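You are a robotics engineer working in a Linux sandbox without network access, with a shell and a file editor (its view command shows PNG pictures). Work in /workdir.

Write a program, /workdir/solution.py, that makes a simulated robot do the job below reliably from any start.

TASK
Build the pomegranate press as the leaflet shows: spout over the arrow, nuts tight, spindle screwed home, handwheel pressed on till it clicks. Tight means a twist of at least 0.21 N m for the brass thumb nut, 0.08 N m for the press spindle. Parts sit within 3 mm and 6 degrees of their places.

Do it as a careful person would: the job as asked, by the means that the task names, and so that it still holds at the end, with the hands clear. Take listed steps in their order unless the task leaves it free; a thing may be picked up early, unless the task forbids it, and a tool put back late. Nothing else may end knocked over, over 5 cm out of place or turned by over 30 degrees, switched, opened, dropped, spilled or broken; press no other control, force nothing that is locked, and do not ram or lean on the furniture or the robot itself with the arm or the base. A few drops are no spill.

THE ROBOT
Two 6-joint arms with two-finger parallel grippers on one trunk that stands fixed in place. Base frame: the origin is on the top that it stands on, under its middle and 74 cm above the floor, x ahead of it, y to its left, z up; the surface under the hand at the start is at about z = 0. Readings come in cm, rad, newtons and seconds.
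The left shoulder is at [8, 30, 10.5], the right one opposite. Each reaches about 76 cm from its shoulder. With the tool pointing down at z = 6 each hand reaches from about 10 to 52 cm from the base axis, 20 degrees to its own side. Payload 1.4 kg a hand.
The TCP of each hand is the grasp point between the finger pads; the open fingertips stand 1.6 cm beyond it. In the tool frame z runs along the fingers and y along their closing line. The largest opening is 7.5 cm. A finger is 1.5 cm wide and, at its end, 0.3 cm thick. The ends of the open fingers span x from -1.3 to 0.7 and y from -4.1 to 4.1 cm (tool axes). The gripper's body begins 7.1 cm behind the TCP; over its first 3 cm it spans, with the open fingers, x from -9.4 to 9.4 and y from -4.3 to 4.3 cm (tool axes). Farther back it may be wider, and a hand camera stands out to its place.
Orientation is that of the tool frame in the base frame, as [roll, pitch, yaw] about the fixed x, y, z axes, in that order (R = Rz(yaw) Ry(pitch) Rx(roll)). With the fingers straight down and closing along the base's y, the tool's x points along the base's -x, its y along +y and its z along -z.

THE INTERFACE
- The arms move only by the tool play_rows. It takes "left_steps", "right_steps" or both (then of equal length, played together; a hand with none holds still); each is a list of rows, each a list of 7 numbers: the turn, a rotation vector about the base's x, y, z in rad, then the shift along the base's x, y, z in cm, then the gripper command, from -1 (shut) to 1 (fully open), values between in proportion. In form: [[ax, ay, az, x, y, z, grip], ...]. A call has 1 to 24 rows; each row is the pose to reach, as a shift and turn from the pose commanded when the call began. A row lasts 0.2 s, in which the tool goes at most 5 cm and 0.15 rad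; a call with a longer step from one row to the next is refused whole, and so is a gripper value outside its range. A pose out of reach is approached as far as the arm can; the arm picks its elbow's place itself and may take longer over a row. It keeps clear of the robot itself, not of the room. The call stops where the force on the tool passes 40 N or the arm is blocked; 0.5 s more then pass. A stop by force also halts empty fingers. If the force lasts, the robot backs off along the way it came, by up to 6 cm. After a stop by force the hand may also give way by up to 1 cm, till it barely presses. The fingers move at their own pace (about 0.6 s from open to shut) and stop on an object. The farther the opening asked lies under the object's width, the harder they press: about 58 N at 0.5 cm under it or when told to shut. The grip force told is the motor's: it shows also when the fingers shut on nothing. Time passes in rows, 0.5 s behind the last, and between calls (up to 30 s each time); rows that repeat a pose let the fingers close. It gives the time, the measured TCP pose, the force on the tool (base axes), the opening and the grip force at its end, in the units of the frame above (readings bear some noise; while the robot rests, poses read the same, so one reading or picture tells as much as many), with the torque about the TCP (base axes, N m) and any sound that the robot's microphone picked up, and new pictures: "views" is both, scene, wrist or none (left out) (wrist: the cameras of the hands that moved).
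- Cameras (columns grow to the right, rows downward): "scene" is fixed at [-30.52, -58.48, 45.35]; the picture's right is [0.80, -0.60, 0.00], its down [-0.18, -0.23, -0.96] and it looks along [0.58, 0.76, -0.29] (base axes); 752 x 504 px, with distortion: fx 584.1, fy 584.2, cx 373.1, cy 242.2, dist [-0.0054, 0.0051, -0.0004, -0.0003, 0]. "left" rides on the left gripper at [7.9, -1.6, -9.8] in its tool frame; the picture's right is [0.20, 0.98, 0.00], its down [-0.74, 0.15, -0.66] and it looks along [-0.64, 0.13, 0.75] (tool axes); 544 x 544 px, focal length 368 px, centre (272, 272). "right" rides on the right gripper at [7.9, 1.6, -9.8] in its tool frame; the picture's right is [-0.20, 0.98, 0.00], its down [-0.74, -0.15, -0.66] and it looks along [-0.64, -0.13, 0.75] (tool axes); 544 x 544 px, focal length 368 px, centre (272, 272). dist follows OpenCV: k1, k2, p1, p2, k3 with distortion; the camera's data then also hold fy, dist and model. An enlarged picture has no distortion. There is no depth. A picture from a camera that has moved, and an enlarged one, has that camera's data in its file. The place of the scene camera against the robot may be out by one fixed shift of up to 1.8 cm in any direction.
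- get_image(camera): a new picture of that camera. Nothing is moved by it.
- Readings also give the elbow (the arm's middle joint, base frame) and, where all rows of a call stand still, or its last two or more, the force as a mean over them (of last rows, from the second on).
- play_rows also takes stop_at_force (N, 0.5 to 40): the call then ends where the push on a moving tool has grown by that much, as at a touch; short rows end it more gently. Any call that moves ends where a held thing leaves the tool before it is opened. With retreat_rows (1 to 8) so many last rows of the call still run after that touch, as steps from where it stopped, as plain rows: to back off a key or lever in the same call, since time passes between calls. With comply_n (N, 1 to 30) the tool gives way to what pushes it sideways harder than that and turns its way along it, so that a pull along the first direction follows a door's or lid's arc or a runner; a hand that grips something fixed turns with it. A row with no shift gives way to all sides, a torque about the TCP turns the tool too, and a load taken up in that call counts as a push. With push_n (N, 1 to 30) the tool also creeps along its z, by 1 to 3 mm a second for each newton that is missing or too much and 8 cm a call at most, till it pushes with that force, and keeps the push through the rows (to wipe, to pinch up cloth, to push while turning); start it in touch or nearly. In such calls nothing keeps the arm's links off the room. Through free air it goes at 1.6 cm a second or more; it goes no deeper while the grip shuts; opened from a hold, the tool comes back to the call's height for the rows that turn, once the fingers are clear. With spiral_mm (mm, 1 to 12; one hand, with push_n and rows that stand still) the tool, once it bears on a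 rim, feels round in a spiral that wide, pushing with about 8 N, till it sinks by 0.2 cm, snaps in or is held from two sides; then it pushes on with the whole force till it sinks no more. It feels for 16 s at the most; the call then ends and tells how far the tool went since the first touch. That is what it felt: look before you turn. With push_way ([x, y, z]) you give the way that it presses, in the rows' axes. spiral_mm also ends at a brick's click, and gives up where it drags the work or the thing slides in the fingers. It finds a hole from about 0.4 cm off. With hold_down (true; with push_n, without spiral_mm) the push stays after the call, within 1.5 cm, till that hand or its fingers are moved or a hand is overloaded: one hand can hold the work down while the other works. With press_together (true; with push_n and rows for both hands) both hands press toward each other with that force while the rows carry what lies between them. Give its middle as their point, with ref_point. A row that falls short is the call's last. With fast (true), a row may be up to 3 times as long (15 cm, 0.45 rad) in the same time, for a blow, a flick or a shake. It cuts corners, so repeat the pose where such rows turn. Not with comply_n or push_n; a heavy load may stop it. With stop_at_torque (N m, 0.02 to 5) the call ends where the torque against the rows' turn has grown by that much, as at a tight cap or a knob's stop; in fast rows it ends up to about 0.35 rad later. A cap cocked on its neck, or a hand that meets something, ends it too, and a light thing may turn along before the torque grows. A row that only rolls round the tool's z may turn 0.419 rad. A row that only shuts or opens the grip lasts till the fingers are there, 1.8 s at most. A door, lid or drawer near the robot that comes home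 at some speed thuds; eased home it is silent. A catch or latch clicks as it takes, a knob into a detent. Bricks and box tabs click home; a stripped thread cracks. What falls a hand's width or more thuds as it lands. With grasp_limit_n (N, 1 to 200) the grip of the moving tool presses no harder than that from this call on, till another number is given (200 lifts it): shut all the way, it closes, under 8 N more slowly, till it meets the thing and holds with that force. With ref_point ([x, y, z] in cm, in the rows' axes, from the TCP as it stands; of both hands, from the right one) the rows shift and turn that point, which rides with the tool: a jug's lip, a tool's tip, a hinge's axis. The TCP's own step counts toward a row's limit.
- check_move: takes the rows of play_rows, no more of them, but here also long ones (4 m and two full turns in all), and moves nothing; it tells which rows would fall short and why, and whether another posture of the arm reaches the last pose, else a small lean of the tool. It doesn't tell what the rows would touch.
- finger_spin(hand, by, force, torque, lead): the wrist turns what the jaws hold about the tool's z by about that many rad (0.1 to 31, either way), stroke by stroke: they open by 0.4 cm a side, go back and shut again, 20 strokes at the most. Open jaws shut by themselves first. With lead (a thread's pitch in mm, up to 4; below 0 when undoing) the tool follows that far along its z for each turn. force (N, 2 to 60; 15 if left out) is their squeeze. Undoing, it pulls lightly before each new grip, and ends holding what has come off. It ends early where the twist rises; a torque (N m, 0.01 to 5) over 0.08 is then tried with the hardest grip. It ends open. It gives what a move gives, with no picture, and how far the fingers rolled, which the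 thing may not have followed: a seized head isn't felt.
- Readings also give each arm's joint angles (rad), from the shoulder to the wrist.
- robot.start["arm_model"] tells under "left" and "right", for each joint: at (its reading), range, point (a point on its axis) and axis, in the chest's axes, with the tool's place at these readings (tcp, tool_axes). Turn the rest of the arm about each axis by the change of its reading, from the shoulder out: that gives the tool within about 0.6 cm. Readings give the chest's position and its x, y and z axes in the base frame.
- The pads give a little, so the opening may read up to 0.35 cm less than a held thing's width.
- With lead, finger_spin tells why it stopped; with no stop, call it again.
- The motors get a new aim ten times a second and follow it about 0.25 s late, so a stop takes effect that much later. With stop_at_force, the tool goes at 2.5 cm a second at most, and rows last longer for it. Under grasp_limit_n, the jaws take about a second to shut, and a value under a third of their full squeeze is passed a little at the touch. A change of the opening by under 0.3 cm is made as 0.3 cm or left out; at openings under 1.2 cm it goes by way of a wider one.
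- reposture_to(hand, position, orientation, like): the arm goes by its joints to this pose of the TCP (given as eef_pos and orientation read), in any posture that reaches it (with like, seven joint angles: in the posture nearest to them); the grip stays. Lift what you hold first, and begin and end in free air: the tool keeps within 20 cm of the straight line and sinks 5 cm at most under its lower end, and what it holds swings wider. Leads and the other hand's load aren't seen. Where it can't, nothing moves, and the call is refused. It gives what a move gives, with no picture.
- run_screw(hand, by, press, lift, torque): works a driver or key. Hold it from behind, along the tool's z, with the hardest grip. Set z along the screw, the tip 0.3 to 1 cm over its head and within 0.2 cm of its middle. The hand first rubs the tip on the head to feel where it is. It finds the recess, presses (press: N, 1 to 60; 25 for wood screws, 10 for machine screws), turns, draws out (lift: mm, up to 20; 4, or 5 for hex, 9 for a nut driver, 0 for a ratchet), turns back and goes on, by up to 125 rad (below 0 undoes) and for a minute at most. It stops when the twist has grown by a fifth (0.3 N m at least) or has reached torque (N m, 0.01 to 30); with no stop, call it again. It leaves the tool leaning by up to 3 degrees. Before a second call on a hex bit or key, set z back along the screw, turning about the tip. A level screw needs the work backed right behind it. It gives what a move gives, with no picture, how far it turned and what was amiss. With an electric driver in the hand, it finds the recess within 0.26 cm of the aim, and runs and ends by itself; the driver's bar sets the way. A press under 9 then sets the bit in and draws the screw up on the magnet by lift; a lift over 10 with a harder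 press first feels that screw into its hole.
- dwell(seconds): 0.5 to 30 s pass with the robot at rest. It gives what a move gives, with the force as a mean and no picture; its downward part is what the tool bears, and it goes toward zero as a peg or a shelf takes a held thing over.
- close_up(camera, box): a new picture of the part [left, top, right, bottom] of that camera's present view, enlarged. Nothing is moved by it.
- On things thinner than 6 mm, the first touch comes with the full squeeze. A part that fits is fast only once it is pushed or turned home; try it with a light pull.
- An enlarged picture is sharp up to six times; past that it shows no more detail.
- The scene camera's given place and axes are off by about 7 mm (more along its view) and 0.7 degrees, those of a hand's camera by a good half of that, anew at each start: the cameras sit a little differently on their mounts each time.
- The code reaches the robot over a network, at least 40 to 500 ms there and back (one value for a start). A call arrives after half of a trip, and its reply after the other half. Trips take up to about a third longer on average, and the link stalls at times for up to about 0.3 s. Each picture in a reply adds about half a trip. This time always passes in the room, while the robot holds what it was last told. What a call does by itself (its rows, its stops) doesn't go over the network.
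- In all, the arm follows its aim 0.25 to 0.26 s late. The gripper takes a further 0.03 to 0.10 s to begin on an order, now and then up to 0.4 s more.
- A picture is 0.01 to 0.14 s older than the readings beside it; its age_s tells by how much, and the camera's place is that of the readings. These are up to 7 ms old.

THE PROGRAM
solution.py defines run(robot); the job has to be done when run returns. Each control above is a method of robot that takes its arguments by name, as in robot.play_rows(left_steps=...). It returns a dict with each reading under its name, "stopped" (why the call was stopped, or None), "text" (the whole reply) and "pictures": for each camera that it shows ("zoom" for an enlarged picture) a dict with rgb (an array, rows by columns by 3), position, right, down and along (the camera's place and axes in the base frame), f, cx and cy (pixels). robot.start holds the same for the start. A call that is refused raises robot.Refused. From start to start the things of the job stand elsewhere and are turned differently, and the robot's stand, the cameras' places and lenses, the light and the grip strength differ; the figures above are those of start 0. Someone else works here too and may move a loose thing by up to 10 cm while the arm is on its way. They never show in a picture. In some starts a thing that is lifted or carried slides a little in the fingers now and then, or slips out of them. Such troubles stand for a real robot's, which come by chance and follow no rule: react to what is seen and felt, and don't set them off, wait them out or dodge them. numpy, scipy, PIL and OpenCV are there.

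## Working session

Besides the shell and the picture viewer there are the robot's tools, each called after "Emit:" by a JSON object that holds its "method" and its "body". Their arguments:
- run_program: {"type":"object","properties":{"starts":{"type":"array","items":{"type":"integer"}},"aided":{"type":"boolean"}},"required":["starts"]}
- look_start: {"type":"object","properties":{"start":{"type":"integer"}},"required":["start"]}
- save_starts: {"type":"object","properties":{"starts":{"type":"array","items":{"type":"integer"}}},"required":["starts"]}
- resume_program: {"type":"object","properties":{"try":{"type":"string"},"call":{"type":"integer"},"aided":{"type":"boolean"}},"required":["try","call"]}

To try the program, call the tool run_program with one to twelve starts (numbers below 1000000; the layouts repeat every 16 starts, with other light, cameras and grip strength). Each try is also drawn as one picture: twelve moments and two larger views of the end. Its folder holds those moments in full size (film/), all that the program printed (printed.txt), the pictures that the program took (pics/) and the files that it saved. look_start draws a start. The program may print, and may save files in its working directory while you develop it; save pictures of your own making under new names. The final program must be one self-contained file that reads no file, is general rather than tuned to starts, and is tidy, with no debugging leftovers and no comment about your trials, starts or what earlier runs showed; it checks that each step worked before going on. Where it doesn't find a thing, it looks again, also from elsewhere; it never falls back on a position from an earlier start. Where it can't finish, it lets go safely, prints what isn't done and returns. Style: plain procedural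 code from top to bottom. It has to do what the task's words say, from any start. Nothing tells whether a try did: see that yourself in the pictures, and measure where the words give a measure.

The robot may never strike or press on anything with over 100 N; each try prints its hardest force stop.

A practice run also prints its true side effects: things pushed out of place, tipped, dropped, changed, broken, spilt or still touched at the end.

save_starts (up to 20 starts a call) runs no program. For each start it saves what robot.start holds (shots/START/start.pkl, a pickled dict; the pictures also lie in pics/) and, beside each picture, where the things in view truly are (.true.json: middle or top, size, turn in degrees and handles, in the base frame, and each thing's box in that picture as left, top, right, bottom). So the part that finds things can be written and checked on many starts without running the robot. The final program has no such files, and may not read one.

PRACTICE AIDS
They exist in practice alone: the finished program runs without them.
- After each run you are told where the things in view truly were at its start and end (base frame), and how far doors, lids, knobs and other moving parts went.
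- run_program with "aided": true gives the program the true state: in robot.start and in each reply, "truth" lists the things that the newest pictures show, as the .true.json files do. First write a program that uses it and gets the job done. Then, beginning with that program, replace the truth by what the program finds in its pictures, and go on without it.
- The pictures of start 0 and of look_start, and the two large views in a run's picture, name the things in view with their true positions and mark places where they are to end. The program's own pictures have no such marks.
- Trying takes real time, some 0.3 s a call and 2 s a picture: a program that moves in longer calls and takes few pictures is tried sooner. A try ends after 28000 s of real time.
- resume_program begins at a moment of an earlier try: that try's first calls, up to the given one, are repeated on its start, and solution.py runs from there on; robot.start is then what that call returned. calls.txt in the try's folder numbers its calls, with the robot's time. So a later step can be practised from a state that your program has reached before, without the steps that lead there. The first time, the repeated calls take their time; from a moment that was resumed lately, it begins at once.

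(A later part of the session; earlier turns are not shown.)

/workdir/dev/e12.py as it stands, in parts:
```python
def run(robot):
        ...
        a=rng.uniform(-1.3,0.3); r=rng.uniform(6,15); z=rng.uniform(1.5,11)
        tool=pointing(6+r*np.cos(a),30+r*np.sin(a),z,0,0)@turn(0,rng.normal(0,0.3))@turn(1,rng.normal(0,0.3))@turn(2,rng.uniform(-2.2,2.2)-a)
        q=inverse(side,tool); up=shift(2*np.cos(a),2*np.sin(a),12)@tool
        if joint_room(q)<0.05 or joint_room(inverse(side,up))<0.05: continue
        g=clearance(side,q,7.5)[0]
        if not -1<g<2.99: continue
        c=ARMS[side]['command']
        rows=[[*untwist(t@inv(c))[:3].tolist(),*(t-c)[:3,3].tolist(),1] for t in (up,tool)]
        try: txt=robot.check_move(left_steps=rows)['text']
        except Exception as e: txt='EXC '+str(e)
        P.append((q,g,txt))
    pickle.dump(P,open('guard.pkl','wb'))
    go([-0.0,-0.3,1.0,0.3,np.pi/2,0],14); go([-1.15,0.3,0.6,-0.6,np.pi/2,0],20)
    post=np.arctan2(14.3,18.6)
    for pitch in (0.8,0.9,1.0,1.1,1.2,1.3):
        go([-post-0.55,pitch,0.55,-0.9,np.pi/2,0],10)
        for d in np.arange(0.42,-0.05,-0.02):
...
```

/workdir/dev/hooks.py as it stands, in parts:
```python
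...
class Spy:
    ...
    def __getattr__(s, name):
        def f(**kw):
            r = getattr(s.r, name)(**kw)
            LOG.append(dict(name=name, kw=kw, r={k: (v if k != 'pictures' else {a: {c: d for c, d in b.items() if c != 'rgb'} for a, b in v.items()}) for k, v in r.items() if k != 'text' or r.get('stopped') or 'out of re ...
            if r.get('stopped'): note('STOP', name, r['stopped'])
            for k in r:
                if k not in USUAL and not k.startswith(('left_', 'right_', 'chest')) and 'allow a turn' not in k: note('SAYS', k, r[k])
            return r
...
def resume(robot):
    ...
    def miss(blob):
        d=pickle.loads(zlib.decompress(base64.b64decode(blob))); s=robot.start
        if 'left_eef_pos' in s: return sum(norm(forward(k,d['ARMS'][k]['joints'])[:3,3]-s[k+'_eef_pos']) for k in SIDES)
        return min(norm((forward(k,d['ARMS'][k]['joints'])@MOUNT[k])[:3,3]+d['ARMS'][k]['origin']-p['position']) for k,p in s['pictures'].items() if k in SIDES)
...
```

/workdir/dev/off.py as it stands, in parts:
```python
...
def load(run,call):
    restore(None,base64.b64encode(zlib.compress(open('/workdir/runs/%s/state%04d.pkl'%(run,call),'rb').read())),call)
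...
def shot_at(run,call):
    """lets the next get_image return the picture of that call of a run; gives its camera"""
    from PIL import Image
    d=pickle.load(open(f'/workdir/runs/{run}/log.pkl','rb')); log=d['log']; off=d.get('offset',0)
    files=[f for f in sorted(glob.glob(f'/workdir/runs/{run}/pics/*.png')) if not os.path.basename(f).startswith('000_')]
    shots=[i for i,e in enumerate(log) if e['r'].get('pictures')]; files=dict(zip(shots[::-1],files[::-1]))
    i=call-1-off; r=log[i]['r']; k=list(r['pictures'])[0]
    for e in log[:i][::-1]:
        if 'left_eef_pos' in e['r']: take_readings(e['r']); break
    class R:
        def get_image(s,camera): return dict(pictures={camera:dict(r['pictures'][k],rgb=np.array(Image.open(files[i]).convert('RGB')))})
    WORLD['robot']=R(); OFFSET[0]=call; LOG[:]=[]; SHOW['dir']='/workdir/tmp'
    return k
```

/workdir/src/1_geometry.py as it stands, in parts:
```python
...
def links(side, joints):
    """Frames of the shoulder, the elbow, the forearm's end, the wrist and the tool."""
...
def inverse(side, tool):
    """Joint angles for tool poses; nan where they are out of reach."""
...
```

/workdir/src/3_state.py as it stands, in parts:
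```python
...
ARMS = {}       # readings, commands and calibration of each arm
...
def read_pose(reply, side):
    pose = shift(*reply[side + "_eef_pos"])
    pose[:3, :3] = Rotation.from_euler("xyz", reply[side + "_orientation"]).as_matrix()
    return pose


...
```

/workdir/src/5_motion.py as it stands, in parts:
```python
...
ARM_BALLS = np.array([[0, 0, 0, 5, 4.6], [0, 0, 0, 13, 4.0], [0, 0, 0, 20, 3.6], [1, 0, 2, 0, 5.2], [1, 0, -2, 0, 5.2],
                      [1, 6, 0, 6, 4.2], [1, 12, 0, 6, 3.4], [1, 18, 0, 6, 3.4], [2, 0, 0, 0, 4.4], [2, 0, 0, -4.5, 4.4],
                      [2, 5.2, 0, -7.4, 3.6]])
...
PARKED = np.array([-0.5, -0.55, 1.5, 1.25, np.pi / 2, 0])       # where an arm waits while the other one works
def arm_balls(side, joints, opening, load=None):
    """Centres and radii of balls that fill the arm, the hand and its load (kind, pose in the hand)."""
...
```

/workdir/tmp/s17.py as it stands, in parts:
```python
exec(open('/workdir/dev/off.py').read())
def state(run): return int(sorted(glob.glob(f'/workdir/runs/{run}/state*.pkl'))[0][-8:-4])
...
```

Emit:
{"method": "run_program", "body": {"starts": [66,67,69,71,72,73,74,76,77,78,79], "aided": true}}

```text
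start 66: the program ran to its end; ended at 2595 s after 1202 calls; force stops 0; side effects: none; picture: runs/027_start66/film.png
truly, at the start (base frame, cm): juice pan middle [26.1, 33.3, 1.1], turned -59.0 degrees; basket floor middle [44.3, 29.0, 0.9], turned -93.0 degrees; oak stave middle [16.1, -12.5, 4.3], turned -86.0 degrees; oak stave middle [16.5, -17.0, 4.3], turned -86.0 degrees; oak stave middle [16.8, -21.5, 4.3], turned -86.0 degrees; oak stave middle [17.2, -26.0, 4.3], turned -86.0 degrees; oak stave middle [20.9, -12.2, 4.3], turned -86.0 degrees; oak stave middle [21.3, -16.6, 4.3], turned -86.0 degrees; oak stave middle [21.6, -21.1, 4.3], turned -86.0 degrees; oak stave middle [22.0, -25.6, 4.3], turned -86.0 degrees; basket hoop middle [38.3, -12.9, 0.9], turned -93.0 degrees; pressing plunger middle [43.8, 42.3, 4.2], turned -161.0 degrees; crossbar middle [46.6, 10.3, 0.8], turned 93.0 degrees; washer middle [44.0, -24.1, 2.7], turned -83.0 degrees; washer middle [44.5, -28.1, 2.7], turned -83.0 degrees; brass thumb nut middle [47.7, -17.4, 1.0], turned -179.0 degrees
truly, at the end (base frame, cm): juice pan middle [28.7, 8.0, 5.1], turned -90.0 degrees; basket floor middle [29.9, 8.1, 5.3], turned -180.0 degrees; oak stave middle [25.5, 8.1, 8.5], turned -90.0 degrees; oak stave middle [26.8, 5.0, 8.6], turned -45.0 degrees; oak stave middle [33.0, 4.9, 8.6], turned -135.0 degrees; oak stave middle [29.9, 3.7, 8.6], turned 0.0 degrees; oak stave middle [26.8, 11.2, 8.5], turned -135.0 degrees; basket hoop middle [29.9, 8.1, 11.8], turned -62.0 degrees; pressing plunger middle [29.8, 8.2, 10.4], turned 139.0 degrees; crossbar middle [30.0, 7.9, 16.8], turned 90.0 degrees; washer middle [30.0, -1.2, 17.7], turned -26.0 degrees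; brass thumb nut middle [30.0, -1.2, 18.9], turned -20.0 degrees; brass thumb nut middle [30.0, 17.2, 18.9], turned -69.0 degrees; press spindle middle [30.0, 7.9, 18.2], turned -145.0 degrees; handwheel middle [30.0, 7.9, 22.0], turned 145.0 degrees; capacitor middle [28.7, -46.5, 1.6], turned -90.0 degrees
The press is built.
troubles ['628: the nut is not where it was', '1035: the spindle is not to be seen between the fingers  ']
calls 1202 cpu 202

start 67: the program ran to its end; ended at 1027 s after 424 calls; force stops 0; side effects: none; picture: runs/027_start67/film.png
truly, at the start (base frame, cm): juice pan middle [27.6, 52.3, 1.1], turned -110.0 degrees; basket floor middle [45.0, 48.5, 0.9], turned -90.0 degrees; oak stave middle [17.4, 12.1, 4.3], turned -110.0 degrees; oak stave middle [15.8, 7.9, 4.3], turned -110.0 degrees; oak stave middle [14.3, 3.6, 4.3], turned -110.0 degrees; oak stave middle [12.7, -0.6, 4.3], turned -110.0 degrees; oak stave middle [21.9, 10.4, 4.3], turned -110.0 degrees; oak stave middle [20.3, 6.2, 4.3], turned -110.0 degrees; oak stave middle [18.8, 2.0, 4.3], turned -110.0 degrees; oak stave middle [17.3, -2.2, 4.3], turned -110.0 degrees; basket hoop middle [33.8, 8.0, 0.9], turned -83.0 degrees; pressing plunger middle [45.9, 61.8, 4.2], turned -114.0 degrees; crossbar middle [46.8, 28.4, 0.8], turned -95.0 degrees; washer middle [41.1, -3.0, 2.7], turned -90.0 degrees; washer middle [41.1, -7.0, 2.7], turned -90.0 degrees; brass thumb nut middle [30.8, -12.5, 1.0], turned -115.0 degrees
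truly, at the end (base frame, cm): juice pan middle [35.0, 47.4, 2.1], turned -104.0 degrees; basket floor middle [45.0, 48.5, 0.9], turned -90.0 degrees; basket hoop middle [33.8, 8.0, 0.9], turned -83.0 degrees; pressing plunger middle [45.9, 61.8, 4.2], turned -114.0 degrees; crossbar middle [46.8, 28.4, 0.8], turned -95.0 degrees; washer middle [41.1, -3.0, 2.7], turned -90.0 degrees; washer middle [41.1, -7.0, 2.7], turned -90.0 degrees; brass thumb nut middle [30.8, -12.5, 1.0], turned -115.0 degrees; brass thumb nut middle [52.8, -2.9, 1.0], turned 57.0 degrees; handwheel middle [60.5, 58.0, 1.2], turned 32.0 degrees; press frame middle [30.0, 28.0, 9.8], turned -90.0 degrees; capacitor middle [28.7, -26.5, 1.6], turned -90.0 degrees; circuit board middle [44.3, -42.0, 3.0], turned -90.0 degrees; rubber mount middle [22.5, -22.0, 0.7], turned -90.0 degrees; blender housing middle [42.5, -23.0, 4.6], turned -90.0 degrees; shaft seal middle [28.7, -20.5, 0.5], turned -90.0 degrees
Stopped, as the pan is not to be found. Not done: 1 x pan, 1 x floor, 8 x stave, 1 x hoop, 1 x plunger, 1 x bar, 2 x washer, 2 x nut, 1 x spindle, 1 x wheel.
troubles ['76: the arm was stopped on its way', '147: the pan is not to be found', '217: the pan is not to be found', '285: the pan is not to be found', '354: the pan is not to be found', '423: the pan is not to be found']
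calls 424 cpu 372

start 69: the program ran to its end; ended at 671 s after 298 calls; force stops 0; side effects: none; picture: runs/027_start69/film.png
truly, at the start (base frame, cm): juice pan middle [27.1, 48.7, 1.1], turned -90.0 degrees; basket floor middle [43.5, 48.0, 0.9], turned -87.0 degrees; oak stave middle [14.2, 11.6, 4.3], turned -81.0 degrees; oak stave middle [14.9, 7.1, 4.3], turned -81.0 degrees; oak stave middle [15.6, 2.7, 4.3], turned -81.0 degrees; oak stave middle [16.4, -1.8, 4.3], turned -81.0 degrees; oak stave middle [18.9, 12.3, 4.3], turned -81.0 degrees; oak stave middle [19.6, 7.9, 4.3], turned -81.0 degrees; oak stave middle [20.4, 3.5, 4.3], turned -81.0 degrees; oak stave middle [21.1, -1.0, 4.3], turned -81.0 degrees; basket hoop middle [41.6, 6.4, 0.9], turned -88.0 degrees; pressing plunger middle [41.5, 62.2, 4.2], turned 0.0 degrees; crossbar middle [42.0, 26.9, 0.8], turned -83.0 degrees; washer middle [48.5, -8.3, 2.7], turned -82.0 degrees; brass thumb nut middle [45.9, 22.6, 1.0], turned 169.0 degrees; brass thumb nut middle [17.8, -10.9, 1.0], turned -102.0 degrees
truly, at the end (base frame, cm): juice pan middle [28.8, 28.0, 5.1], turned -91.0 degrees; basket floor middle [30.1, 28.0, 5.3], turned 0.0 degrees; oak stave middle [14.2, 11.6, 4.3], turned -81.0 degrees; oak stave middle [14.9, 7.1, 4.3], turned -81.0 degrees; oak stave middle [15.6, 2.7, 4.3], turned -81.0 degrees; oak stave middle [16.4, -1.8, 4.3], turned -81.0 degrees; oak stave middle [34.5, 28.0, 8.6], turned -90.0 degrees; oak stave middle [25.7, 28.0, 8.6], turned -90.0 degrees; oak stave middle [20.4, 3.5, 4.3], turned -81.0 degrees; oak stave middle [21.1, -1.0, 4.3], turned -81.0 degrees; pressing plunger middle [41.5, 62.2, 4.2], turned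 0.0 degrees; crossbar middle [42.0, 26.9, 0.8], turned -83.0 degrees; washer middle [48.5, -8.3, 2.7], turned -82.0 degrees; brass thumb nut middle [45.9, 22.6, 1.0], turned 169.0 degrees; brass thumb nut middle [17.8, -10.9, 1.0], turned -102.0 degrees; press spindle middle [27.3, -6.8, 1.2], turned -57.0 degrees
Stopped, as the stave is not where it was. Not done: 6 x stave, 1 x hoop, 1 x plunger, 1 x bar, 2 x washer, 2 x nut, 1 x spindle, 1 x wheel.
troubles ['238: the arm was stopped on its way', '248: the arm was stopped on its way', '264: the stave is not where it was', '272: the stave is not where it was', '288: the stave is not where it was', '297: the stave is not where it was']
calls 298 cpu 198

start 71: the program ran to its end; ended at 2174 s after 1105 calls; force stops 0; side effects: none; picture: runs/027_start71/film.png
truly, at the start (base frame, cm): juice pan middle [14.0, 50.9, 1.1], turned 61.0 degrees; basket floor middle [41.0, 50.1, 0.9], turned 90.0 degrees; oak stave middle [23.5, 12.0, 4.3], turned -91.0 degrees; oak stave middle [23.4, 7.5, 4.3], turned -91.0 degrees; oak stave middle [23.3, 3.0, 4.3], turned -91.0 degrees; oak stave middle [23.2, -1.5, 4.3], turned -91.0 degrees; oak stave middle [28.3, 11.9, 4.3], turned -91.0 degrees; oak stave middle [28.2, 7.4, 4.3], turned -91.0 degrees; oak stave middle [28.1, 2.9, 4.3], turned -91.0 degrees; oak stave middle [28.0, -1.6, 4.3], turned -91.0 degrees; basket hoop middle [38.6, 8.2, 0.9], turned -96.0 degrees; pressing plunger middle [38.5, 62.4, 4.2], turned -79.0 degrees; crossbar middle [44.3, 29.5, 0.8], turned 82.0 degrees; washer middle [45.5, -6.5, 2.7], turned -96.0 degrees; washer middle [45.1, -10.5, 2.7], turned -96.0 degrees; brass thumb nut middle [17.6, -5.4,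 1.0], turned -141.0 degrees
truly, at the end (base frame, cm): juice pan middle [28.8, 28.0, 5.1], turned -89.0 degrees; basket floor middle [30.0, 28.1, 5.3], turned -45.0 degrees; oak stave middle [33.1, 24.9, 8.5], turned 45.0 degrees; oak stave middle [26.9, 31.2, 8.6], turned 45.0 degrees; oak stave middle [25.6, 28.1, 8.6], turned -90.0 degrees; oak stave middle [26.9, 25.0, 8.5], turned -45.0 degrees; oak stave middle [30.0, 32.5, 8.6], turned 0.0 degrees; oak stave middle [30.0, 23.7, 8.5], turned 0.0 degrees; basket hoop middle [30.1, 28.0, 11.8], turned -66.0 degrees; pressing plunger middle [30.1, 28.1, 10.4], turned -124.0 degrees; crossbar middle [30.1, 28.1, 16.8], turned -90.0 degrees; washer middle [30.1, 37.2, 17.7], turned -51.0 degrees; washer middle [30.0, 18.9, 17.7], turned -75.0 degrees; brass thumb nut middle [30.0, 37.2, 18.9], turned 58.0 degrees; brass thumb nut middle [30.0, 18.8, 18.9], turned 11.0 degrees; press spindle middle [30.1, 28.1, 18.2], turned -70.0 degrees
The press is built.
troubles ['879: the spindle has slipped out of the fingers  ']
calls 1105 cpu 251

start 72: the program ran to its end; ended at 1020 s after 651 calls; force stops 0; side effects: none; picture: runs/027_start72/film.png
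truly, at the start (base frame, cm): juice pan middle [4.2, 64.0, 1.1], turned 158.0 degrees; basket floor middle [38.9, 72.8, 0.9], turned -92.0 degrees; oak stave middle [14.8, 30.3, 4.3], turned -83.0 degrees; oak stave middle [15.3, 25.9, 4.3], turned -83.0 degrees; oak stave middle [15.8, 21.4, 4.3], turned -83.0 degrees; oak stave middle [19.5, 30.9, 4.3], turned -83.0 degrees; oak stave middle [20.1, 26.4, 4.3], turned -83.0 degrees; oak stave middle [20.6, 22.0, 4.3], turned -83.0 degrees; oak stave middle [21.1, 17.5, 4.3], turned -83.0 degrees; basket hoop middle [33.4, 34.4, 0.9], turned -89.0 degrees; pressing plunger middle [38.0, 87.4, 4.2], turned -30.0 degrees; crossbar middle [39.9, 54.0, 0.8], turned -86.0 degrees; washer middle [36.1, 22.0, 2.7], turned -90.0 degrees; washer middle [36.1, 18.0, 2.7], turned -90.0 degrees; brass thumb nut middle [36.0, 54.7, 1.0], turned -41.0 degrees; brass thumb nut middle [34.5, 12.5, 1.0], turned -37.0 degrees
truly, at the end (base frame, cm): juice pan middle [23.6, 53.0, 5.1], turned -90.0 degrees; basket floor middle [24.8, 52.9, 5.3], turned 1.0 degrees; oak stave middle [14.7, 30.3, 4.3], turned -83.0 degrees; oak stave middle [21.6, 56.0, 8.6], turned 47.0 degrees; oak stave middle [24.7, 57.3, 8.6], turned 1.0 degrees; oak stave middle [29.2, 53.0, 8.6], turned 91.0 degrees; oak stave middle [20.4, 52.8, 8.6], turned 91.0 degrees; oak stave middle [24.9, 48.5, 8.6], turned 1.0 degrees; oak stave middle [27.8, 56.1, 8.6], turned -44.0 degrees; oak stave middle [21.7, 49.8, 8.6], turned -44.0 degrees; basket hoop middle [33.4, 34.4, 0.9], turned -89.0 degrees; pressing plunger middle [43.0, 29.1, 4.2], turned -90.0 degrees; crossbar middle [39.9, 54.0, 0.8], turned -86.0 degrees; washer middle [36.1, 22.0, 2.7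], turned -90.0 degrees; washer middle [36.1, 18.0, 2.7], turned -90.0 degrees; brass thumb nut middle [36.0, 54.7, 1.0], turned -41.0 degrees
Stopped, as it found no way there; nothing moved. Not done: 1 x stave, 1 x hoop, 1 x plunger, 1 x bar, 2 x washer, 2 x nut, 1 x spindle, 1 x wheel.
The left hand is not clear yet: it found no way there; nothing moved
The left hand is not clear yet: it found no way there; nothing moved
The left hand is not clear yet: it found no way there; nothing moved
troubles ['80: the arm finds no free way', '617: the arm was stopped on its way', '644: the arm was stopped on its way', '644: it found no way there; nothing moved', '644: it found no way there; nothing moved', '644: it found no way there; nothing moved', '644: it found no way there; nothing moved']
calls 644 cpu 243

start 73: the program ran to its end; ended at 2528 s after 1380 calls; force stops 0; side effects: none; picture: runs/027_start73/film.png
truly, at the start (base frame, cm): juice pan middle [23.0, 33.1, 1.1], turned -96.0 degrees; basket floor middle [42.6, 29.3, 0.9], turned -103.0 degrees; oak stave middle [19.1, -10.4, 4.3], turned -89.0 degrees; oak stave middle [19.1, -14.9, 4.3], turned -89.0 degrees; oak stave middle [19.2, -19.4, 4.3], turned -89.0 degrees; oak stave middle [19.2, -23.9, 4.3], turned -89.0 degrees; oak stave middle [23.9, -10.3, 4.3], turned -89.0 degrees; oak stave middle [23.9, -14.8, 4.3], turned -89.0 degrees; oak stave middle [24.0, -19.3, 4.3], turned -89.0 degrees; oak stave middle [24.0, -23.8, 4.3], turned -89.0 degrees; basket hoop middle [38.1, -12.6, 0.9], turned -5.0 degrees; pressing plunger middle [37.4, 43.2, 4.2], turned -89.0 degrees; crossbar middle [44.2, 9.0, 0.8], turned -100.0 degrees; washer middle [42.2, -23.1, 2.7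], turned -94.0 degrees; washer middle [41.9, -27.1, 2.7], turned -94.0 degrees; brass thumb nut middle [39.8, 4.6, 1.3], turned -91.0 degrees
truly, at the end (base frame, cm): juice pan middle [28.8, 8.0, 5.1], turned -91.0 degrees; basket floor middle [30.0, 7.8, 5.3], turned 179.0 degrees; oak stave middle [25.6, 7.9, 8.5], turned -91.0 degrees; oak stave middle [33.2, 10.9, 8.6], turned 135.0 degrees; oak stave middle [33.1, 4.7, 8.6], turned -136.0 degrees; oak stave middle [30.1, 12.3, 8.5], turned -1.0 degrees; oak stave middle [29.9, 3.4, 8.6], turned 179.0 degrees; oak stave middle [26.8, 4.8, 8.6], turned -46.0 degrees; basket hoop middle [30.0, 7.8, 11.8], turned 157.0 degrees; pressing plunger middle [30.1, 7.9, 10.4], turned -149.0 degrees; crossbar middle [30.0, 7.9, 16.8], turned -90.0 degrees; washer middle [30.0, 17.2, 17.7], turned -8.0 degrees; washer middle [30.1, -1.2, 17.7], turned -24.0 degrees; brass thumb nut middle [30.0, -1.2, 18.9], turned 101.0 degrees; brass thumb nut middle [30.0, 17.2, 18.9], turned -82.0 degrees; press spindle middle [30.0, 7.9, 18.2], turned 81.0 degrees
The press is built.
troubles ['550: the hoop does not go into its place', '1292: the fingers have not got the wheel  ', '1322: the fingers have not got the wheel  ']
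calls 1380 cpu 240

start 74: the program ran to its end; ended at 2469 s after 1256 calls; force stops 1, the hardest at 40 N; side effects: none; picture: runs/027_start74/film.png
truly, at the start (base frame, cm): juice pan middle [24.1, 29.4, 1.1], turned -4.0 degrees; basket floor middle [43.0, 28.2, 0.9], turned -101.0 degrees; oak stave middle [21.7, -8.8, 4.3], turned -89.0 degrees; oak stave middle [21.8, -13.3, 4.3], turned -89.0 degrees; oak stave middle [21.8, -17.8, 4.3], turned -89.0 degrees; oak stave middle [21.9, -22.3, 4.3], turned -89.0 degrees; oak stave middle [26.5, -8.8, 4.3], turned -89.0 degrees; oak stave middle [26.6, -13.3, 4.3], turned -89.0 degrees; oak stave middle [26.6, -17.8, 4.3], turned -89.0 degrees; oak stave middle [26.7, -22.3, 4.3], turned -89.0 degrees; basket hoop middle [43.8, -12.3, 0.9], turned 175.0 degrees; pressing plunger middle [41.8, 46.0, 4.2], turned -131.0 degrees; crossbar middle [44.0, 8.8, 0.8], turned -76.0 degrees; washer middle [44.3, -25.4, 2.7], turned -72.0 degrees; washer middle [45.6, -29.2, 2.7], turned -72.0 degrees; brass thumb nut middle [12.9, -14.4, 1.0], turned -107.0 degrees
truly, at the end (base frame, cm): juice pan middle [28.7, 7.9, 5.1], turned -90.0 degrees; basket floor middle [29.9, 7.9, 5.3], turned -135.0 degrees; oak stave middle [34.3, 7.9, 8.6], turned -90.0 degrees; oak stave middle [33.0, 4.8, 8.6], turned -135.0 degrees; oak stave middle [25.5, 7.9, 8.5], turned -90.0 degrees; oak stave middle [26.8, 4.7, 8.5], turned -45.0 degrees; oak stave middle [29.9, 3.5, 8.5], turned 1.0 degrees; oak stave middle [29.9, 12.3, 8.6], turned 1.0 degrees; basket hoop middle [29.9, 7.9, 11.8], turned -154.0 degrees; pressing plunger middle [29.7, 7.9, 10.4], turned 168.0 degrees; crossbar middle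 [30.0, 8.0, 16.8], turned -90.0 degrees; washer middle [30.0, -1.2, 17.7], turned -22.0 degrees; brass thumb nut middle [30.0, 17.2, 18.9], turned -177.0 degrees; brass thumb nut middle [30.0, -1.2, 18.9], turned -31.0 degrees; press spindle middle [30.0, 8.0, 18.2], turned 170.0 degrees; handwheel middle [30.0, 8.0, 22.0], turned -102.0 degrees
The press is built.
troubles ['806: the arm was stopped on its way', '963: the nut does not sit in its place', '1003: the hand cannot get at the spindle  ', '1006: the hand cannot get at the spindle  ', '1160: the spindle does not sit in its place  ']
calls 1256 cpu 235

start 76: the program ran to its end; ended at 2065 s after 1112 calls; force stops 1, the hardest at 40 N; side effects: none; picture: runs/027_start76/film.png
truly, at the start (base frame, cm): juice pan middle [18.5, 53.8, 1.1], turned 55.0 degrees; basket floor middle [38.3, 48.1, 0.9], turned -71.0 degrees; oak stave middle [22.1, 10.3, 4.3], turned -90.0 degrees; oak stave middle [22.1, 5.8, 4.3], turned -90.0 degrees; oak stave middle [22.1, 1.3, 4.3], turned -90.0 degrees; oak stave middle [22.1, -3.2, 4.3], turned -90.0 degrees; oak stave middle [26.9, 10.3, 4.3], turned -90.0 degrees; oak stave middle [26.9, 5.8, 4.3], turned -90.0 degrees; oak stave middle [26.9, 1.3, 4.3], turned -90.0 degrees; oak stave middle [26.9, -3.2, 4.3], turned -90.0 degrees; basket hoop middle [39.2, 7.8, 0.9], turned 179.0 degrees; pressing plunger middle [36.8, 61.8, 4.2], turned -69.0 degrees; crossbar middle [43.4, 27.2, 0.8], turned -80.0 degrees; washer middle [40.3, -3.7, 2.7], turned -88.0 degrees; washer middle [40.4, -7.7, 2.7], turned -88.0 degrees; brass thumb nut middle [16.4, 6.3, 1.0], turned 144.0 degrees
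truly, at the end (base frame, cm): juice pan middle [28.7, 28.0, 5.1], turned -91.0 degrees; basket floor middle [29.8, 28.0, 5.3], turned -135.0 degrees; oak stave middle [25.4, 27.9, 8.5], turned -90.0 degrees; oak stave middle [26.7, 24.9, 8.5], turned -45.0 degrees; oak stave middle [29.8, 32.4, 8.6], turned 0.0 degrees; oak stave middle [29.8, 23.6, 8.6], turned 0.0 degrees; basket hoop middle [29.8, 28.0, 11.8], turned -180.0 degrees; pressing plunger middle [29.7, 27.9, 10.4], turned -115.0 degrees; crossbar middle [30.1, 28.0, 16.8], turned 90.0 degrees; washer middle [30.0, 18.8, 17.7], turned -82.0 degrees; brass thumb nut middle [30.0, 37.2, 18.9], turned -104.0 degrees; brass thumb nut middle [30.0, 18.8, 18.9], turned -58.0 degrees; press spindle middle [30.1, 28.0, 18.2], turned 112.0 degrees; handwheel middle [30.1, 28.0, 22.0], turned 90.0 degrees; carbon brush middle [28.7, -37.9, 2.0], turned -90.0 degrees; carbon brush middle [28.7, -33.1, 2.0], turned -90.0 degrees
The press is built.
troubles []
calls 1112 cpu 204

start 77: the program ran to its end; ended at 2266 s after 1227 calls; force stops 0; side effects: none; picture: runs/027_start77/film.png
truly, at the start (base frame, cm): juice pan middle [13.2, 51.6, 1.1], turned -133.0 degrees; basket floor middle [41.3, 48.0, 0.9], turned -103.0 degrees; oak stave middle [13.5, 23.2, 4.3], turned -95.0 degrees; oak stave middle [13.1, 18.8, 4.3], turned -95.0 degrees; oak stave middle [12.6, 14.3, 4.3], turned -95.0 degrees; oak stave middle [12.2, 9.8, 4.3], turned -95.0 degrees; oak stave middle [18.3, 22.8, 4.3], turned -95.0 degrees; oak stave middle [17.8, 18.3, 4.3], turned -95.0 degrees; oak stave middle [17.4, 13.8, 4.3], turned -95.0 degrees; oak stave middle [17.0, 9.4, 4.3], turned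 -95.0 degrees; basket hoop middle [43.0, 8.2, 0.9], turned -93.0 degrees; pressing plunger middle [43.3, 62.6, 4.2], turned -92.0 degrees; crossbar middle [41.6, 28.3, 0.8], turned -86.0 degrees; washer middle [35.6, -5.5, 2.7], turned -96.0 degrees; washer middle [35.2, -9.5, 2.7], turned -96.0 degrees; brass thumb nut middle [42.8, -4.3, 2.8], turned -18.0 degrees
truly, at the end (base frame, cm): juice pan middle [28.8, 28.0, 5.1], turned -92.0 degrees; basket floor middle [29.9, 27.9, 5.3], turned -45.0 degrees; oak stave middle [33.0, 31.1, 8.6], turned 135.0 degrees; oak stave middle [26.8, 24.8, 8.5], turned 135.0 degrees; oak stave middle [25.5, 28.0, 8.6], turned -90.0 degrees; oak stave middle [29.9, 32.3, 8.6], turned 0.0 degrees; oak stave middle [26.8, 31.0, 8.6], turned 45.0 degrees; basket hoop middle [29.9, 28.0, 11.8], turned 118.0 degrees; pressing plunger middle [30.0, 28.0, 10.4], turned -136.0 degrees; crossbar middle [30.0, 27.9, 16.8], turned -90.0 degrees; washer middle [30.0, 37.2, 17.7], turned -55.0 degrees; washer middle [29.9, 18.8, 17.7], turned -84.0 degrees; brass thumb nut middle [30.0, 37.2, 18.9], turned 7.0 degrees; brass thumb nut middle [30.0, 18.8, 18.9], turned 119.0 degrees; press spindle middle [30.0, 27.9, 18.2], turned -94.0 degrees; handwheel middle [30.0, 27.9, 22.0], turned -1.0 degrees
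The press is built.
troubles []
calls 1227 cpu 304

start 78: the program ran to its end; ended at 2261 s after 1091 calls; force stops 0; side effects: none; picture: runs/027_start78/film.png
truly, at the start (base frame, cm): juice pan middle [20.5, 50.6, 1.1], turned -87.0 degrees; basket floor middle [45.2, 49.3, 0.9], turned -87.0 degrees; oak stave middle [14.5, 7.7, 4.3], turned -55.0 degrees; oak stave middle [17.1, 4.0, 4.3], turned -55.0 degrees; oak stave middle [19.7, 0.4, 4.3], turned -55.0 degrees; oak stave middle [22.3, -3.3, 4.3], turned -55.0 degrees; oak stave middle [18.5, 10.5, 4.3], turned -55.0 degrees; oak stave middle [21.1, 6.8, 4.3], turned -55.0 degrees; oak stave middle [23.6, 3.1, 4.3], turned -55.0 degrees; oak stave middle [26.2, -0.6, 4.3], turned -55.0 degrees; basket hoop middle [39.0, 6.4, 0.9], turned -102.0 degrees; crossbar middle [44.9, 29.9, 0.8], turned 96.0 degrees; washer middle [45.1, -4.4, 2.7], turned -89.0 degrees; washer middle [45.2, -8.4, 2.7], turned -89.0 degrees; brass thumb nut middle [52.3, 2.2, 1.0], turned 115.0 degrees; brass thumb nut middle [43.9, 17.5, 1.0], turned -78.0 degrees
truly, at the end (base frame, cm): juice pan middle [28.8, 28.0, 5.1], turned -93.0 degrees; basket floor middle [30.0, 28.0, 5.3], turned 0.0 degrees; oak stave middle [25.6, 28.0, 8.6], turned 90.0 degrees; oak stave middle [30.0, 32.4, 8.6], turned 1.0 degrees; oak stave middle [26.9, 24.9, 8.6], turned -45.0 degrees; oak stave middle [26.9, 31.1, 8.6], turned 46.0 degrees; oak stave middle [30.0, 23.6, 8.6], turned 1.0 degrees; basket hoop middle [29.9, 28.1, 11.8], turned -69.0 degrees; pressing plunger middle [30.1, 28.0, 10.4], turned -139.0 degrees; crossbar middle [30.1, 28.1, 16.8], turned 90.0 degrees; washer middle [30.1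, 18.8, 17.7], turned -97.0 degrees; brass thumb nut middle [30.0, 18.8, 18.9], turned 92.0 degrees; brass thumb nut middle [30.0, 37.2, 18.9], turned 63.0 degrees; press spindle middle [30.1, 28.1, 18.1], turned -137.0 degrees; handwheel middle [30.1, 28.1, 22.0], turned -89.0 degrees; press frame middle [30.0, 28.0, 9.8], turned -90.0 degrees
The press is built.
troubles ['888: the spindle is not where it was  ']
calls 1091 cpu 198

start 79: the program ran to its end; ended at 2284 s after 1210 calls; force stops 0; side effects: none; picture: runs/027_start79/film.png
truly, at the start (base frame, cm): juice pan middle [11.4, 51.0, 1.1], turned -109.0 degrees; basket floor middle [38.8, 46.8, 0.9], turned -89.0 degrees; oak stave middle [23.2, 8.6, 4.3], turned -100.0 degrees; oak stave middle [22.4, 4.2, 4.3], turned -100.0 degrees; oak stave middle [21.6, -0.3, 4.3], turned -100.0 degrees; oak stave middle [20.8, -4.7, 4.3], turned -100.0 degrees; oak stave middle [27.9, 7.8, 4.3], turned -100.0 degrees; oak stave middle [27.1, 3.3, 4.3], turned -100.0 degrees; oak stave middle [26.3, -1.1, 4.3], turned -100.0 degrees; oak stave middle [25.5, -5.5, 4.3], turned -100.0 degrees; basket hoop middle [40.0, 8.0, 0.9], turned -88.0 degrees; pressing plunger middle [30.7, 60.2, 4.2], turned -51.0 degrees; crossbar middle [44.4, 27.6, 0.8], turned 77.0 degrees; washer middle [42.3, -4.4, 2.7], turned -71.0 degrees; washer middle [43.6, -8.2, 2.7], turned -71.0 degrees; brass thumb nut middle [46.9, 15.0, 1.0], turned 103.0 degrees
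truly, at the end (base frame, cm): juice pan middle [28.8, 28.0, 5.1], turned -92.0 degrees; basket floor middle [30.0, 28.1, 5.3], turned -43.0 degrees; oak stave middle [34.4, 28.2, 8.6], turned -88.0 degrees; oak stave middle [25.6, 27.9, 8.6], turned -89.0 degrees; oak stave middle [33.2, 25.0, 8.5], turned 47.0 degrees; oak stave middle [26.8, 31.1, 8.6], turned 47.0 degrees; oak stave middle [29.9, 32.5, 8.6], turned 2.0 degrees; oak stave middle [33.0, 31.2, 8.6], turned -43.0 degrees; oak stave middle [30.1, 23.7, 8.5], turned 2.0 degrees; oak stave middle [27.0, 24.9, 8.6], turned -43.0 degrees; basket hoop middle [30.0, 28.1, 11.8], turned 124.0 degrees; pressing plunger middle [30.0, 28.1, 10.4], turned -94.0 degrees; crossbar middle [30.0, 28.1, 16.8], turned 90.0 degrees; washer middle [29.9, 37.3, 17.7], turned -51.0 degrees; washer middle [30.0, 18.8, 17.7], turned -164.0 degrees; brass thumb nut middle [30.0, 18.8, 18.9], turned 109.0 degrees
The press is built.
troubles ['226: the stave does not go into its place', '296: the stave does not go into its place']
calls 1210 cpu 236
```

```bash
cd /workdir; N() { grep -vE "settle|fits|DUMP" runs/027_start$1/notes.txt | awk -F: -v a=$2 -v b=$3 '$1>=a && $1<=b' | cut -c1-${4:-190}; }; echo == 67; N 67 60 100; echo == 69; N 69 228 300
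```

```text
== 67
61: detect wheel 0.81 [59.41 58.41  0.  ]
63: detect wheel 0.89 [59.55 58.55  0.  ]
63: THINGS base 29.2 28.2 9.8 a-89; leaflet 60.9 28.5 14.1 a-90; housing 42.2 -23.3 4.6 a-89; rack 16.7 4.9 1.0 a71; bar 46.0 28.8 0.8 a86; pan 26.6 52.5 0.8 a-109; floor 44.0 48.9 0.6 a1; h
63: plan pan 0 1.26 0.65 grasp [ 0.   -0.    3.14  0.47  6.86  2.1 ] False
71: before grip [-0.   -0.   -0.01 -0.07 -0.02 -0.04]
74: in hand [ 0.   -0.01  0.   -0.06 -0.02 -0.14] 0.34
76: STOP play_rows stopped in row 6 (left hand): the held thing left the tool; the commanded pose is now the measured one
76: SAYS stopped in row 6 (left hand) the held thing left the tool; the commanded pose is now the measured one
76: TROUBLE the arm was stopped on its way T[35.0, 47.4, 2.1] y-104.0 t10 
81: spout 0.99 0.73
83: spout 1.04 0.67
83: detect pan 0.57 [35.15 47.26  1.72]
85: spout 0.99 0.70
95: spout 0.92 0.53
97: spout 0.89 0.50
97: detect pan 0.70 [35.3  47.26  1.58]
99: spout 0.87 0.55
99: detect pan 0.55 [35.16 47.33  1.71]
== 69
230: RESULT stave [0.07 0.18 0.48] [ 0.04  0.   -0.04] T[25.7, 28.0, 8.6] y-90.0 t0 T[30.1, 28.0, 5.3] y0.0 t0
230: plan stave 0 2.36 0.66 grasp [ 0.   -0.52  0.   -0.42  0.    7.13] False
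238: SAYS left hand out of reach, approached as far as the arm can row 5 (row 5: the arm would meet the robot's body; short by 0.4 cm and 0.0 rad)
238: TROUBLE the arm was stopped on its way T[14.2, 11.6, 4.3] y-81.0 t0 
242: plan stave 0 3.85 0.86 grasp [ 0.   -0.52  0.   -0.42  0.    7.13] False
248: SAYS left hand out of reach, approached as far as the arm can row 3 (row 3: the arm would meet the robot's body; short by 0.4 cm and 0.0 rad)
248: TROUBLE the arm was stopped on its way T[14.2, 11.6, 4.3] y-81.0 t0 
253: fingers right 1.00 0.32
253: detect stave 0.57 [19.34 -4.03  4.39]
255: fingers right 0.98 0.37
257: fingers right 1.00 0.49
257: detect stave 0.63 [16.62  6.68  2.14]
259: detect stave 0.68 [17.12 -4.19  4.3 ]
261: detect stave 0.73 [16.58 -1.25  6.05]
261: plan stave 0 2.39 0.88 grasp [ 0.   -0.52  0.   -0.42  0.    7.13] False
264: TROUBLE the stave is not where it was T[16.4, -1.8, 4.3] y-81.0 t0 
269: plan stave 0 3.18 0.92 grasp [ 0.   -0.52  0.   -0.42  0.    7.13] False
272: TROUBLE the stave is not where it was T[16.4, -1.8, 4.3] y-81.0 t0 
275: detect stave 0.64 [20.17 -4.43  4.69]
281: detect stave 0.68 [21.87 -3.17  5.75]
285: plan stave 0 2.71 0.92 grasp [ 0.   -0.52  0.   -0.42  0.    7.13] False
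288: TROUBLE the stave is not where it was T[21.1, -1.0, 4.3] y-81.0 t0 
294: plan stave 0 2.67 0.97 grasp [ 0.   -0.52  0.   -0.42  0.    7.13] False
297: TROUBLE the stave is not where it was T[21.1, -1.0, 4.3] y-81.0 t0 
```

```bash
cd /workdir; N() { grep -vE "settle|fits|DUMP" runs/027_start$1/notes.txt | awk -F: -v a=$2 -v b=$3 '$1>=a && $1<=b' | cut -c1-${4:-190}; }; echo == 72; N 72 70 82; N 72 140 290 | grep -E "draw|plan|TROUBLE|SAYS|STOP"; N 72 590 650 220 | awk 'NR<8 || !/guard|SAYS every|SAYS left hand would/' | head -50
```

```text
== 72
76: before grip [0.   0.   0.   0.06 0.   0.05]
79: in hand [ 0.    0.01 -0.   -0.02  0.01  0.21] 0.32
80: TROUBLE the arm finds no free way T[4.1, 65.2, 3.3] y158.0 t1 
169: plan plunger 0 3.75 1.74 grasp [ 0.   -1.05  0.   -0.39  0.    6.12] [45.22 28.28  0.  ]
207: draw plan [  2.02   6.54  -6.93 -28.21  62.89  63.48] -0.19
209: SAYS the left forearm leant on something, up to 6 N 
211: SAYS the left forearm leant on something, up to 6 N 
214: draw [55.74 84.24  0.78] [-5.02 -4.18 -0.  ] [-0.91  1.36  0.46  0.36  1.09 -1.39] 
216: STOP play_rows stopped in row 13 (left hand): the arm was blocked (forearm on something outside); the commanded pose is now the measured one
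216: SAYS the left forearm leant on something, up to 23 N 
216: SAYS stops so far 1
216: SAYS stopped in row 13 (left hand) the arm was blocked (forearm on something outside); the commanded pose is now the measured one
217: SAYS stops so far 1
218: SAYS stops so far 1
219: SAYS stops so far 1
220: SAYS stops so far 1
221: SAYS stops so far 1
222: draw plan [  2.     5.6  -29.78 -30.86  45.63  85.16] 0.99
223: SAYS stops so far 1
224: SAYS stops so far 1
225: SAYS stops so far 1
227: SAYS stops so far 1
229: SAYS stops so far 1
230: draw [52.46 81.44  1.17] [-5.36 -1.62 -0.  ] [-0.9   1.24  0.49  0.8   1.15 -1.94] 
231: SAYS stops so far 1
232: SAYS stops so far 1
233: SAYS stops so far 1
234: SAYS stops so far 1
235: SAYS stops so far 1
236: draw plan [  2.03   7.65 -26.64   3.28  35.38 -90.03] 1.00
237: SAYS stops so far 1
238: SAYS stops so far 1
239: SAYS stops so far 1
241: SAYS stops so far 1
243: SAYS stops so far 1
244: draw [49.24 79.53  1.35] [-7.13 -2.77 -0.  ] [-0.94  1.2   0.5   0.92  1.55  1.55] 
245: SAYS stops so far 1
246: SAYS stops so far 1
247: SAYS stops so far 1
248: SAYS stops so far 1
249: SAYS stops so far 1
250: plan wheel 0 5.75 1.72 grasp [ 0.   -0.7   0.   -0.62  0.    2.34] [30.16 78.57  0.  ]
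251: SAYS stops so far 1
252: SAYS stops so far 1
254: SAYS stops so far 1
255: SAYS stops so far 1
256: SAYS stops so far 1
258: SAYS stops so far 1
259: SAYS stops so far 1
260: SAYS stops so far 1
261: SAYS stops so far 1
262: SAYS stops so far 1
263: SAYS stops so far 1
264: SAYS stops so far 1
265: SAYS stops so far 1
267: SAYS stops so far 1
268: SAYS stops so far 1
269: SAYS stops so far 1
270: SAYS stops so far 1
272: SAYS stops so far 1
273: SAYS stops so far 1
275: SAYS stops so far 1
276: SAYS stops so far 1
278: SAYS stops so far 1
279: SAYS stops so far 1
281: SAYS stops so far 1
282: SAYS stops so far 1
283: SAYS stops so far 1
284: plan stave 0 4.12 1.55 grasp [ 0.55 -0.55  1.5  -0.   -0.6   7.04] False
285: SAYS every row is in reach 
286: SAYS stops so far 1
287: SAYS stops so far 1
289: SAYS stops so far 1
290: SAYS stops so far 1
590: SAYS stops so far 1
591: SAYS stops so far 1
592: line up [-0.05 -0.17 -0.31] [-0.04 -0.14 -0.08] T[24.7, 57.3, 8.6] y1.0 t0
593: SAYS stops so far 1
594: SAYS stops so far 1
595: line up [-0.04 -0.24 -0.36] [ 0.1  -0.1   0.03] T[24.7, 57.3, 8.6] y1.0 t0
596: SAYS stops so far 1
597: SAYS stops so far 1
598: line up [-0.19  0.08  0.12] [0.01 0.01 0.  ] T[24.7, 57.3, 8.6] y1.0 t0
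599: SAYS stops so far 1
599: sink 0.10 [-0.09  0.03 -0.01] [ 0.04 -0.06 -0.11] T[24.7, 57.3, 8.6] y1.0 t0 F[1.1, 2.3, 1.0] M[-0.04, 0.01, 0.04] w0.7
600: SAYS stops so far 1
600: sink 0.30 [-0.09  0.03  0.17] [ 0.05  0.06 -0.06] T[24.7, 57.3, 8.5] y1.0 t0 F[-0.2, -0.7, 2.4] M[-0.04, 0.08, 0.04] w0.7
601: SAYS stops so far 1
601: sink 0 [-0.03 -0.09  0.01] [ 0.06 -0.03  0.03] T[24.7, 57.3, 8.6] y1.0 t0 F[2.6, 3.3, 1.7] M[-0.08, 0.03, 0.01] w0.7
602: SAYS stops so far 1
603: SAYS stops so far 1
604: RESULT stave [-0.08 -0.51 -0.12] [-0.05 -0.02  0.01] T[24.7, 57.3, 8.6] y1.0 t0 T[24.8, 52.9, 5.3] y1.0 t0
604: plan stave 0 11.56 8.94 grasp [ 0.   -0.17  0.   -0.28  0.    7.26] [27.08 18.57  0.  ]
605: plan stave 0 12.45 9.16 grasp [ 0.    0.17  0.   -0.11  0.    7.33] [11.69 58.81  0.  ]
606: plan stave 0 16.27 11.57 grasp [ 0.    0.17  0.   -0.11  0.    7.33] [11.69 58.81  0.  ]
608: SAYS stops so far 1
609: SAYS stops so far 1
610: SAYS stops so far 1
612: SAYS stops so far 1
614: SAYS stops so far 1
615: SAYS stops so far 1
616: SAYS stops so far 1
617: SAYS left hand out of reach, approached as far as the arm can row 1 (row 1: the arm would meet the robot's body; short by 0.4 cm and 0.017 rad)
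617: SAYS stops so far 1
617: TROUBLE the arm was stopped on its way T[14.7, 30.3, 4.3] y-83.0 t0 
618: SAYS stops so far 1
619: SAYS stops so far 1
620: SAYS stops so far 1
621: SAYS stops so far 1
622: fingers right 0.98 0.73
622: plan stave 0 18.49 15.12 grasp [ 0.    0.17  0.   -0.11  0.    7.33] [11.7  58.79  0.  ]
623: plan stave 0 38.49 35.12 grasp [ 0.    0.17  0.   -0.11  0.    7.33] [11.7  58.79  0.  ]
624: plan stave 0 56.36 49.72 grasp [ 0.   -0.    0.   -0.11  0.    7.6 ] [11.58 50.79  0.  ]
625: plan stave 0 71.42 68.05 grasp [ 0.    0.17  0.   -0.11  0.    7.33] [11.7  58.79  0.  ]
626: plan stave 0 89.29 82.65 grasp [ 0.   -0.    0.   -0.11  0.    7.6 ] [11.58 50.79  0.  ]
627: plan stave 0 104.35 100.98 grasp [ 0.    0.17  0.   -0.11  0.    7.33] [11.7  58.79  0.  ]
628: plan stave 0 121.89 115.58 grasp [ 0.  -0.   0.  -0.2  0.   7.3] [11.58 50.79  0.  ]
629: plan stave 0 137.64 134.27 grasp [ 0.    0.17  0.   -0.11  0.    7.33] [11.7  58.79  0.  ]
630: plan stave 0 154.35 147.71 grasp [ 0.   -0.    0.   -0.11  0.    7.6 ] [11.58 50.79  0.  ]
631: plan stave 0 170.57 167.20 grasp [ 0.    0.17  0.   -0.11  0.    7.33] [11.7  58.79  0.  ]
632: plan stave 0 187.28 180.64 grasp [ 0.   -0.    0.   -0.11  0.    7.6 ] [11.58 50.79  0.  ]
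633: plan stave 0 203.50 200.13 grasp [ 0.    0.17  0.   -0.11  0.    7.33] [11.7  58.79  0.  ]
634: plan stave 0 220.16 213.58 grasp [ 0.  -0.   0.  -0.2  0.   7.3] [11.58 50.79  0.  ]
635: SAYS stops so far 1
```

```bash
cd /workdir; sed -i "s/and 'allow a turn' not in k:/and 'allow a turn' not in k and not k.startswith(('stops so', 'stopped in', 'every row')):/" dev/hooks.py; cat > tmp/s18.py <<'E'
exec(open('/workdir/dev/off.py').read())
run='027_start69'; log=pickle.load(open(f'/workdir/runs/{run}/log.pkl','rb'))['log']; load(run,238)
for c in (238,248):
    e=log[c-1]; r=e['r']; print(e['name'],len(e['kw']['left_steps']),r['text'][:300].replace('\n',' | '))
    q=inverse('left',read_pose(r,'left')); print(q, r['left_eef_pos'], [x['name'] for x in log[c-8:c]])
    for a in ARMS.values(): a['offsets']=np.zeros(6); a['wobble']=np.zeros(6)
    C,R=arm_balls('left',q[None],r['left_gripper_width']); C=C[0]; n=len(ARM_BALLS)
    g=np.hypot(C[:,0],C[:,1])-R; k=g.argmin(); print('column',g[k],C[k],R[k])
    for j in range(n):
        g=norm(C[n:]-C[j],axis=1)-R[n:]-R[j]; print(j,'%.1f'%g.min(),end='; ')
    print(); print(np.array(e['kw']['left_steps'])[:,3:6])
print(np.array([f[:3,3] for f in links('left',PARKED)]))
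E
python tmp/s18.py
```

```text
play_rows 6 t: 494.3 | left_eef_pos: [15.13, 12.92, 7.43] | left_orientation: [-3.105, 0.45, 1.772] | left_force: [-0.6, -1.3, 1.7] | left_ft_torque: [0.05, 0.03, 0.05] | left_gripper_width: 2.81 | left_grip_force: 0.1 | left_joint angles: [0.988, -0.541, 0.0, 2.433, 0.841, 1.374, -0.351] | left_elbow: [-0.4, 39.69, 33.11] | lef
[ 0.99 -0.54  2.43  0.84  1.37 -0.35] [15.13, 12.92, 7.43] ['play_rows', 'play_rows', 'get_image', 'play_rows', 'play_rows', 'get_image', 'play_rows', 'play_rows']
column 14.37474468946446 [13.36  9.12 18.38] 1.8
0 1.5; 1 8.6; 2 15.6; 3 20.1; 4 20.3; 5 16.2; 6 11.2; 7 5.6; 8 -0.7; 9 -5.2; 10 -2.1; 
[[-0.01  0.   -0.16]
 [-0.01  0.01 -0.57]
 [-0.01  0.01 -0.99]
 [-0.01  0.02 -1.42]
 [-0.01  0.03 -1.7 ]
 [-0.01  0.03 -1.81]]
play_rows 6 t: 513.4 | left_eef_pos: [15.06, 13.12, 8.23] | left_orientation: [-3.11, 0.468, 1.777] | left_force: [-0.1, 0.3, 1.5] | left_ft_torque: [0.05, 0.02, 0.04] | left_gripper_width: 2.81 | left_grip_force: 0.0 | left_joint angles: [0.983, -0.574, 0.0, 2.421, 0.867, 1.372, -0.346] | left_elbow: [-0.81, 40.29, 32.7] | left
[ 0.98 -0.57  2.42  0.87  1.37 -0.35] [15.06, 13.12, 8.23] ['play_rows', 'get_image', 'play_rows', 'play_rows', 'get_image', 'play_rows', 'get_image', 'play_rows']
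column 14.479596273285097 [13.23  9.49 19.23] 1.8
0 1.2; 1 8.2; 2 15.1; 3 19.7; 4 19.9; 5 16.1; 6 11.1; 7 5.5; 8 -0.7; 9 -5.2; 10 -2.1; 
[[-0.01  0.04 -0.27]
 [ 0.04  0.08 -0.67]
 [ 0.03  0.11 -1.08]
 [ 0.03  0.13 -1.51]
 [ 0.02  0.15 -1.79]
 [ 0.02  0.16 -1.9 ]]
[[ 7.76 30.96 10.5 ]
 [-4.35 24.34 33.01]
 [10.07 32.22 52.14]
 [15.32 35.09 47.78]
 [24.85 40.3  34.44]]
```

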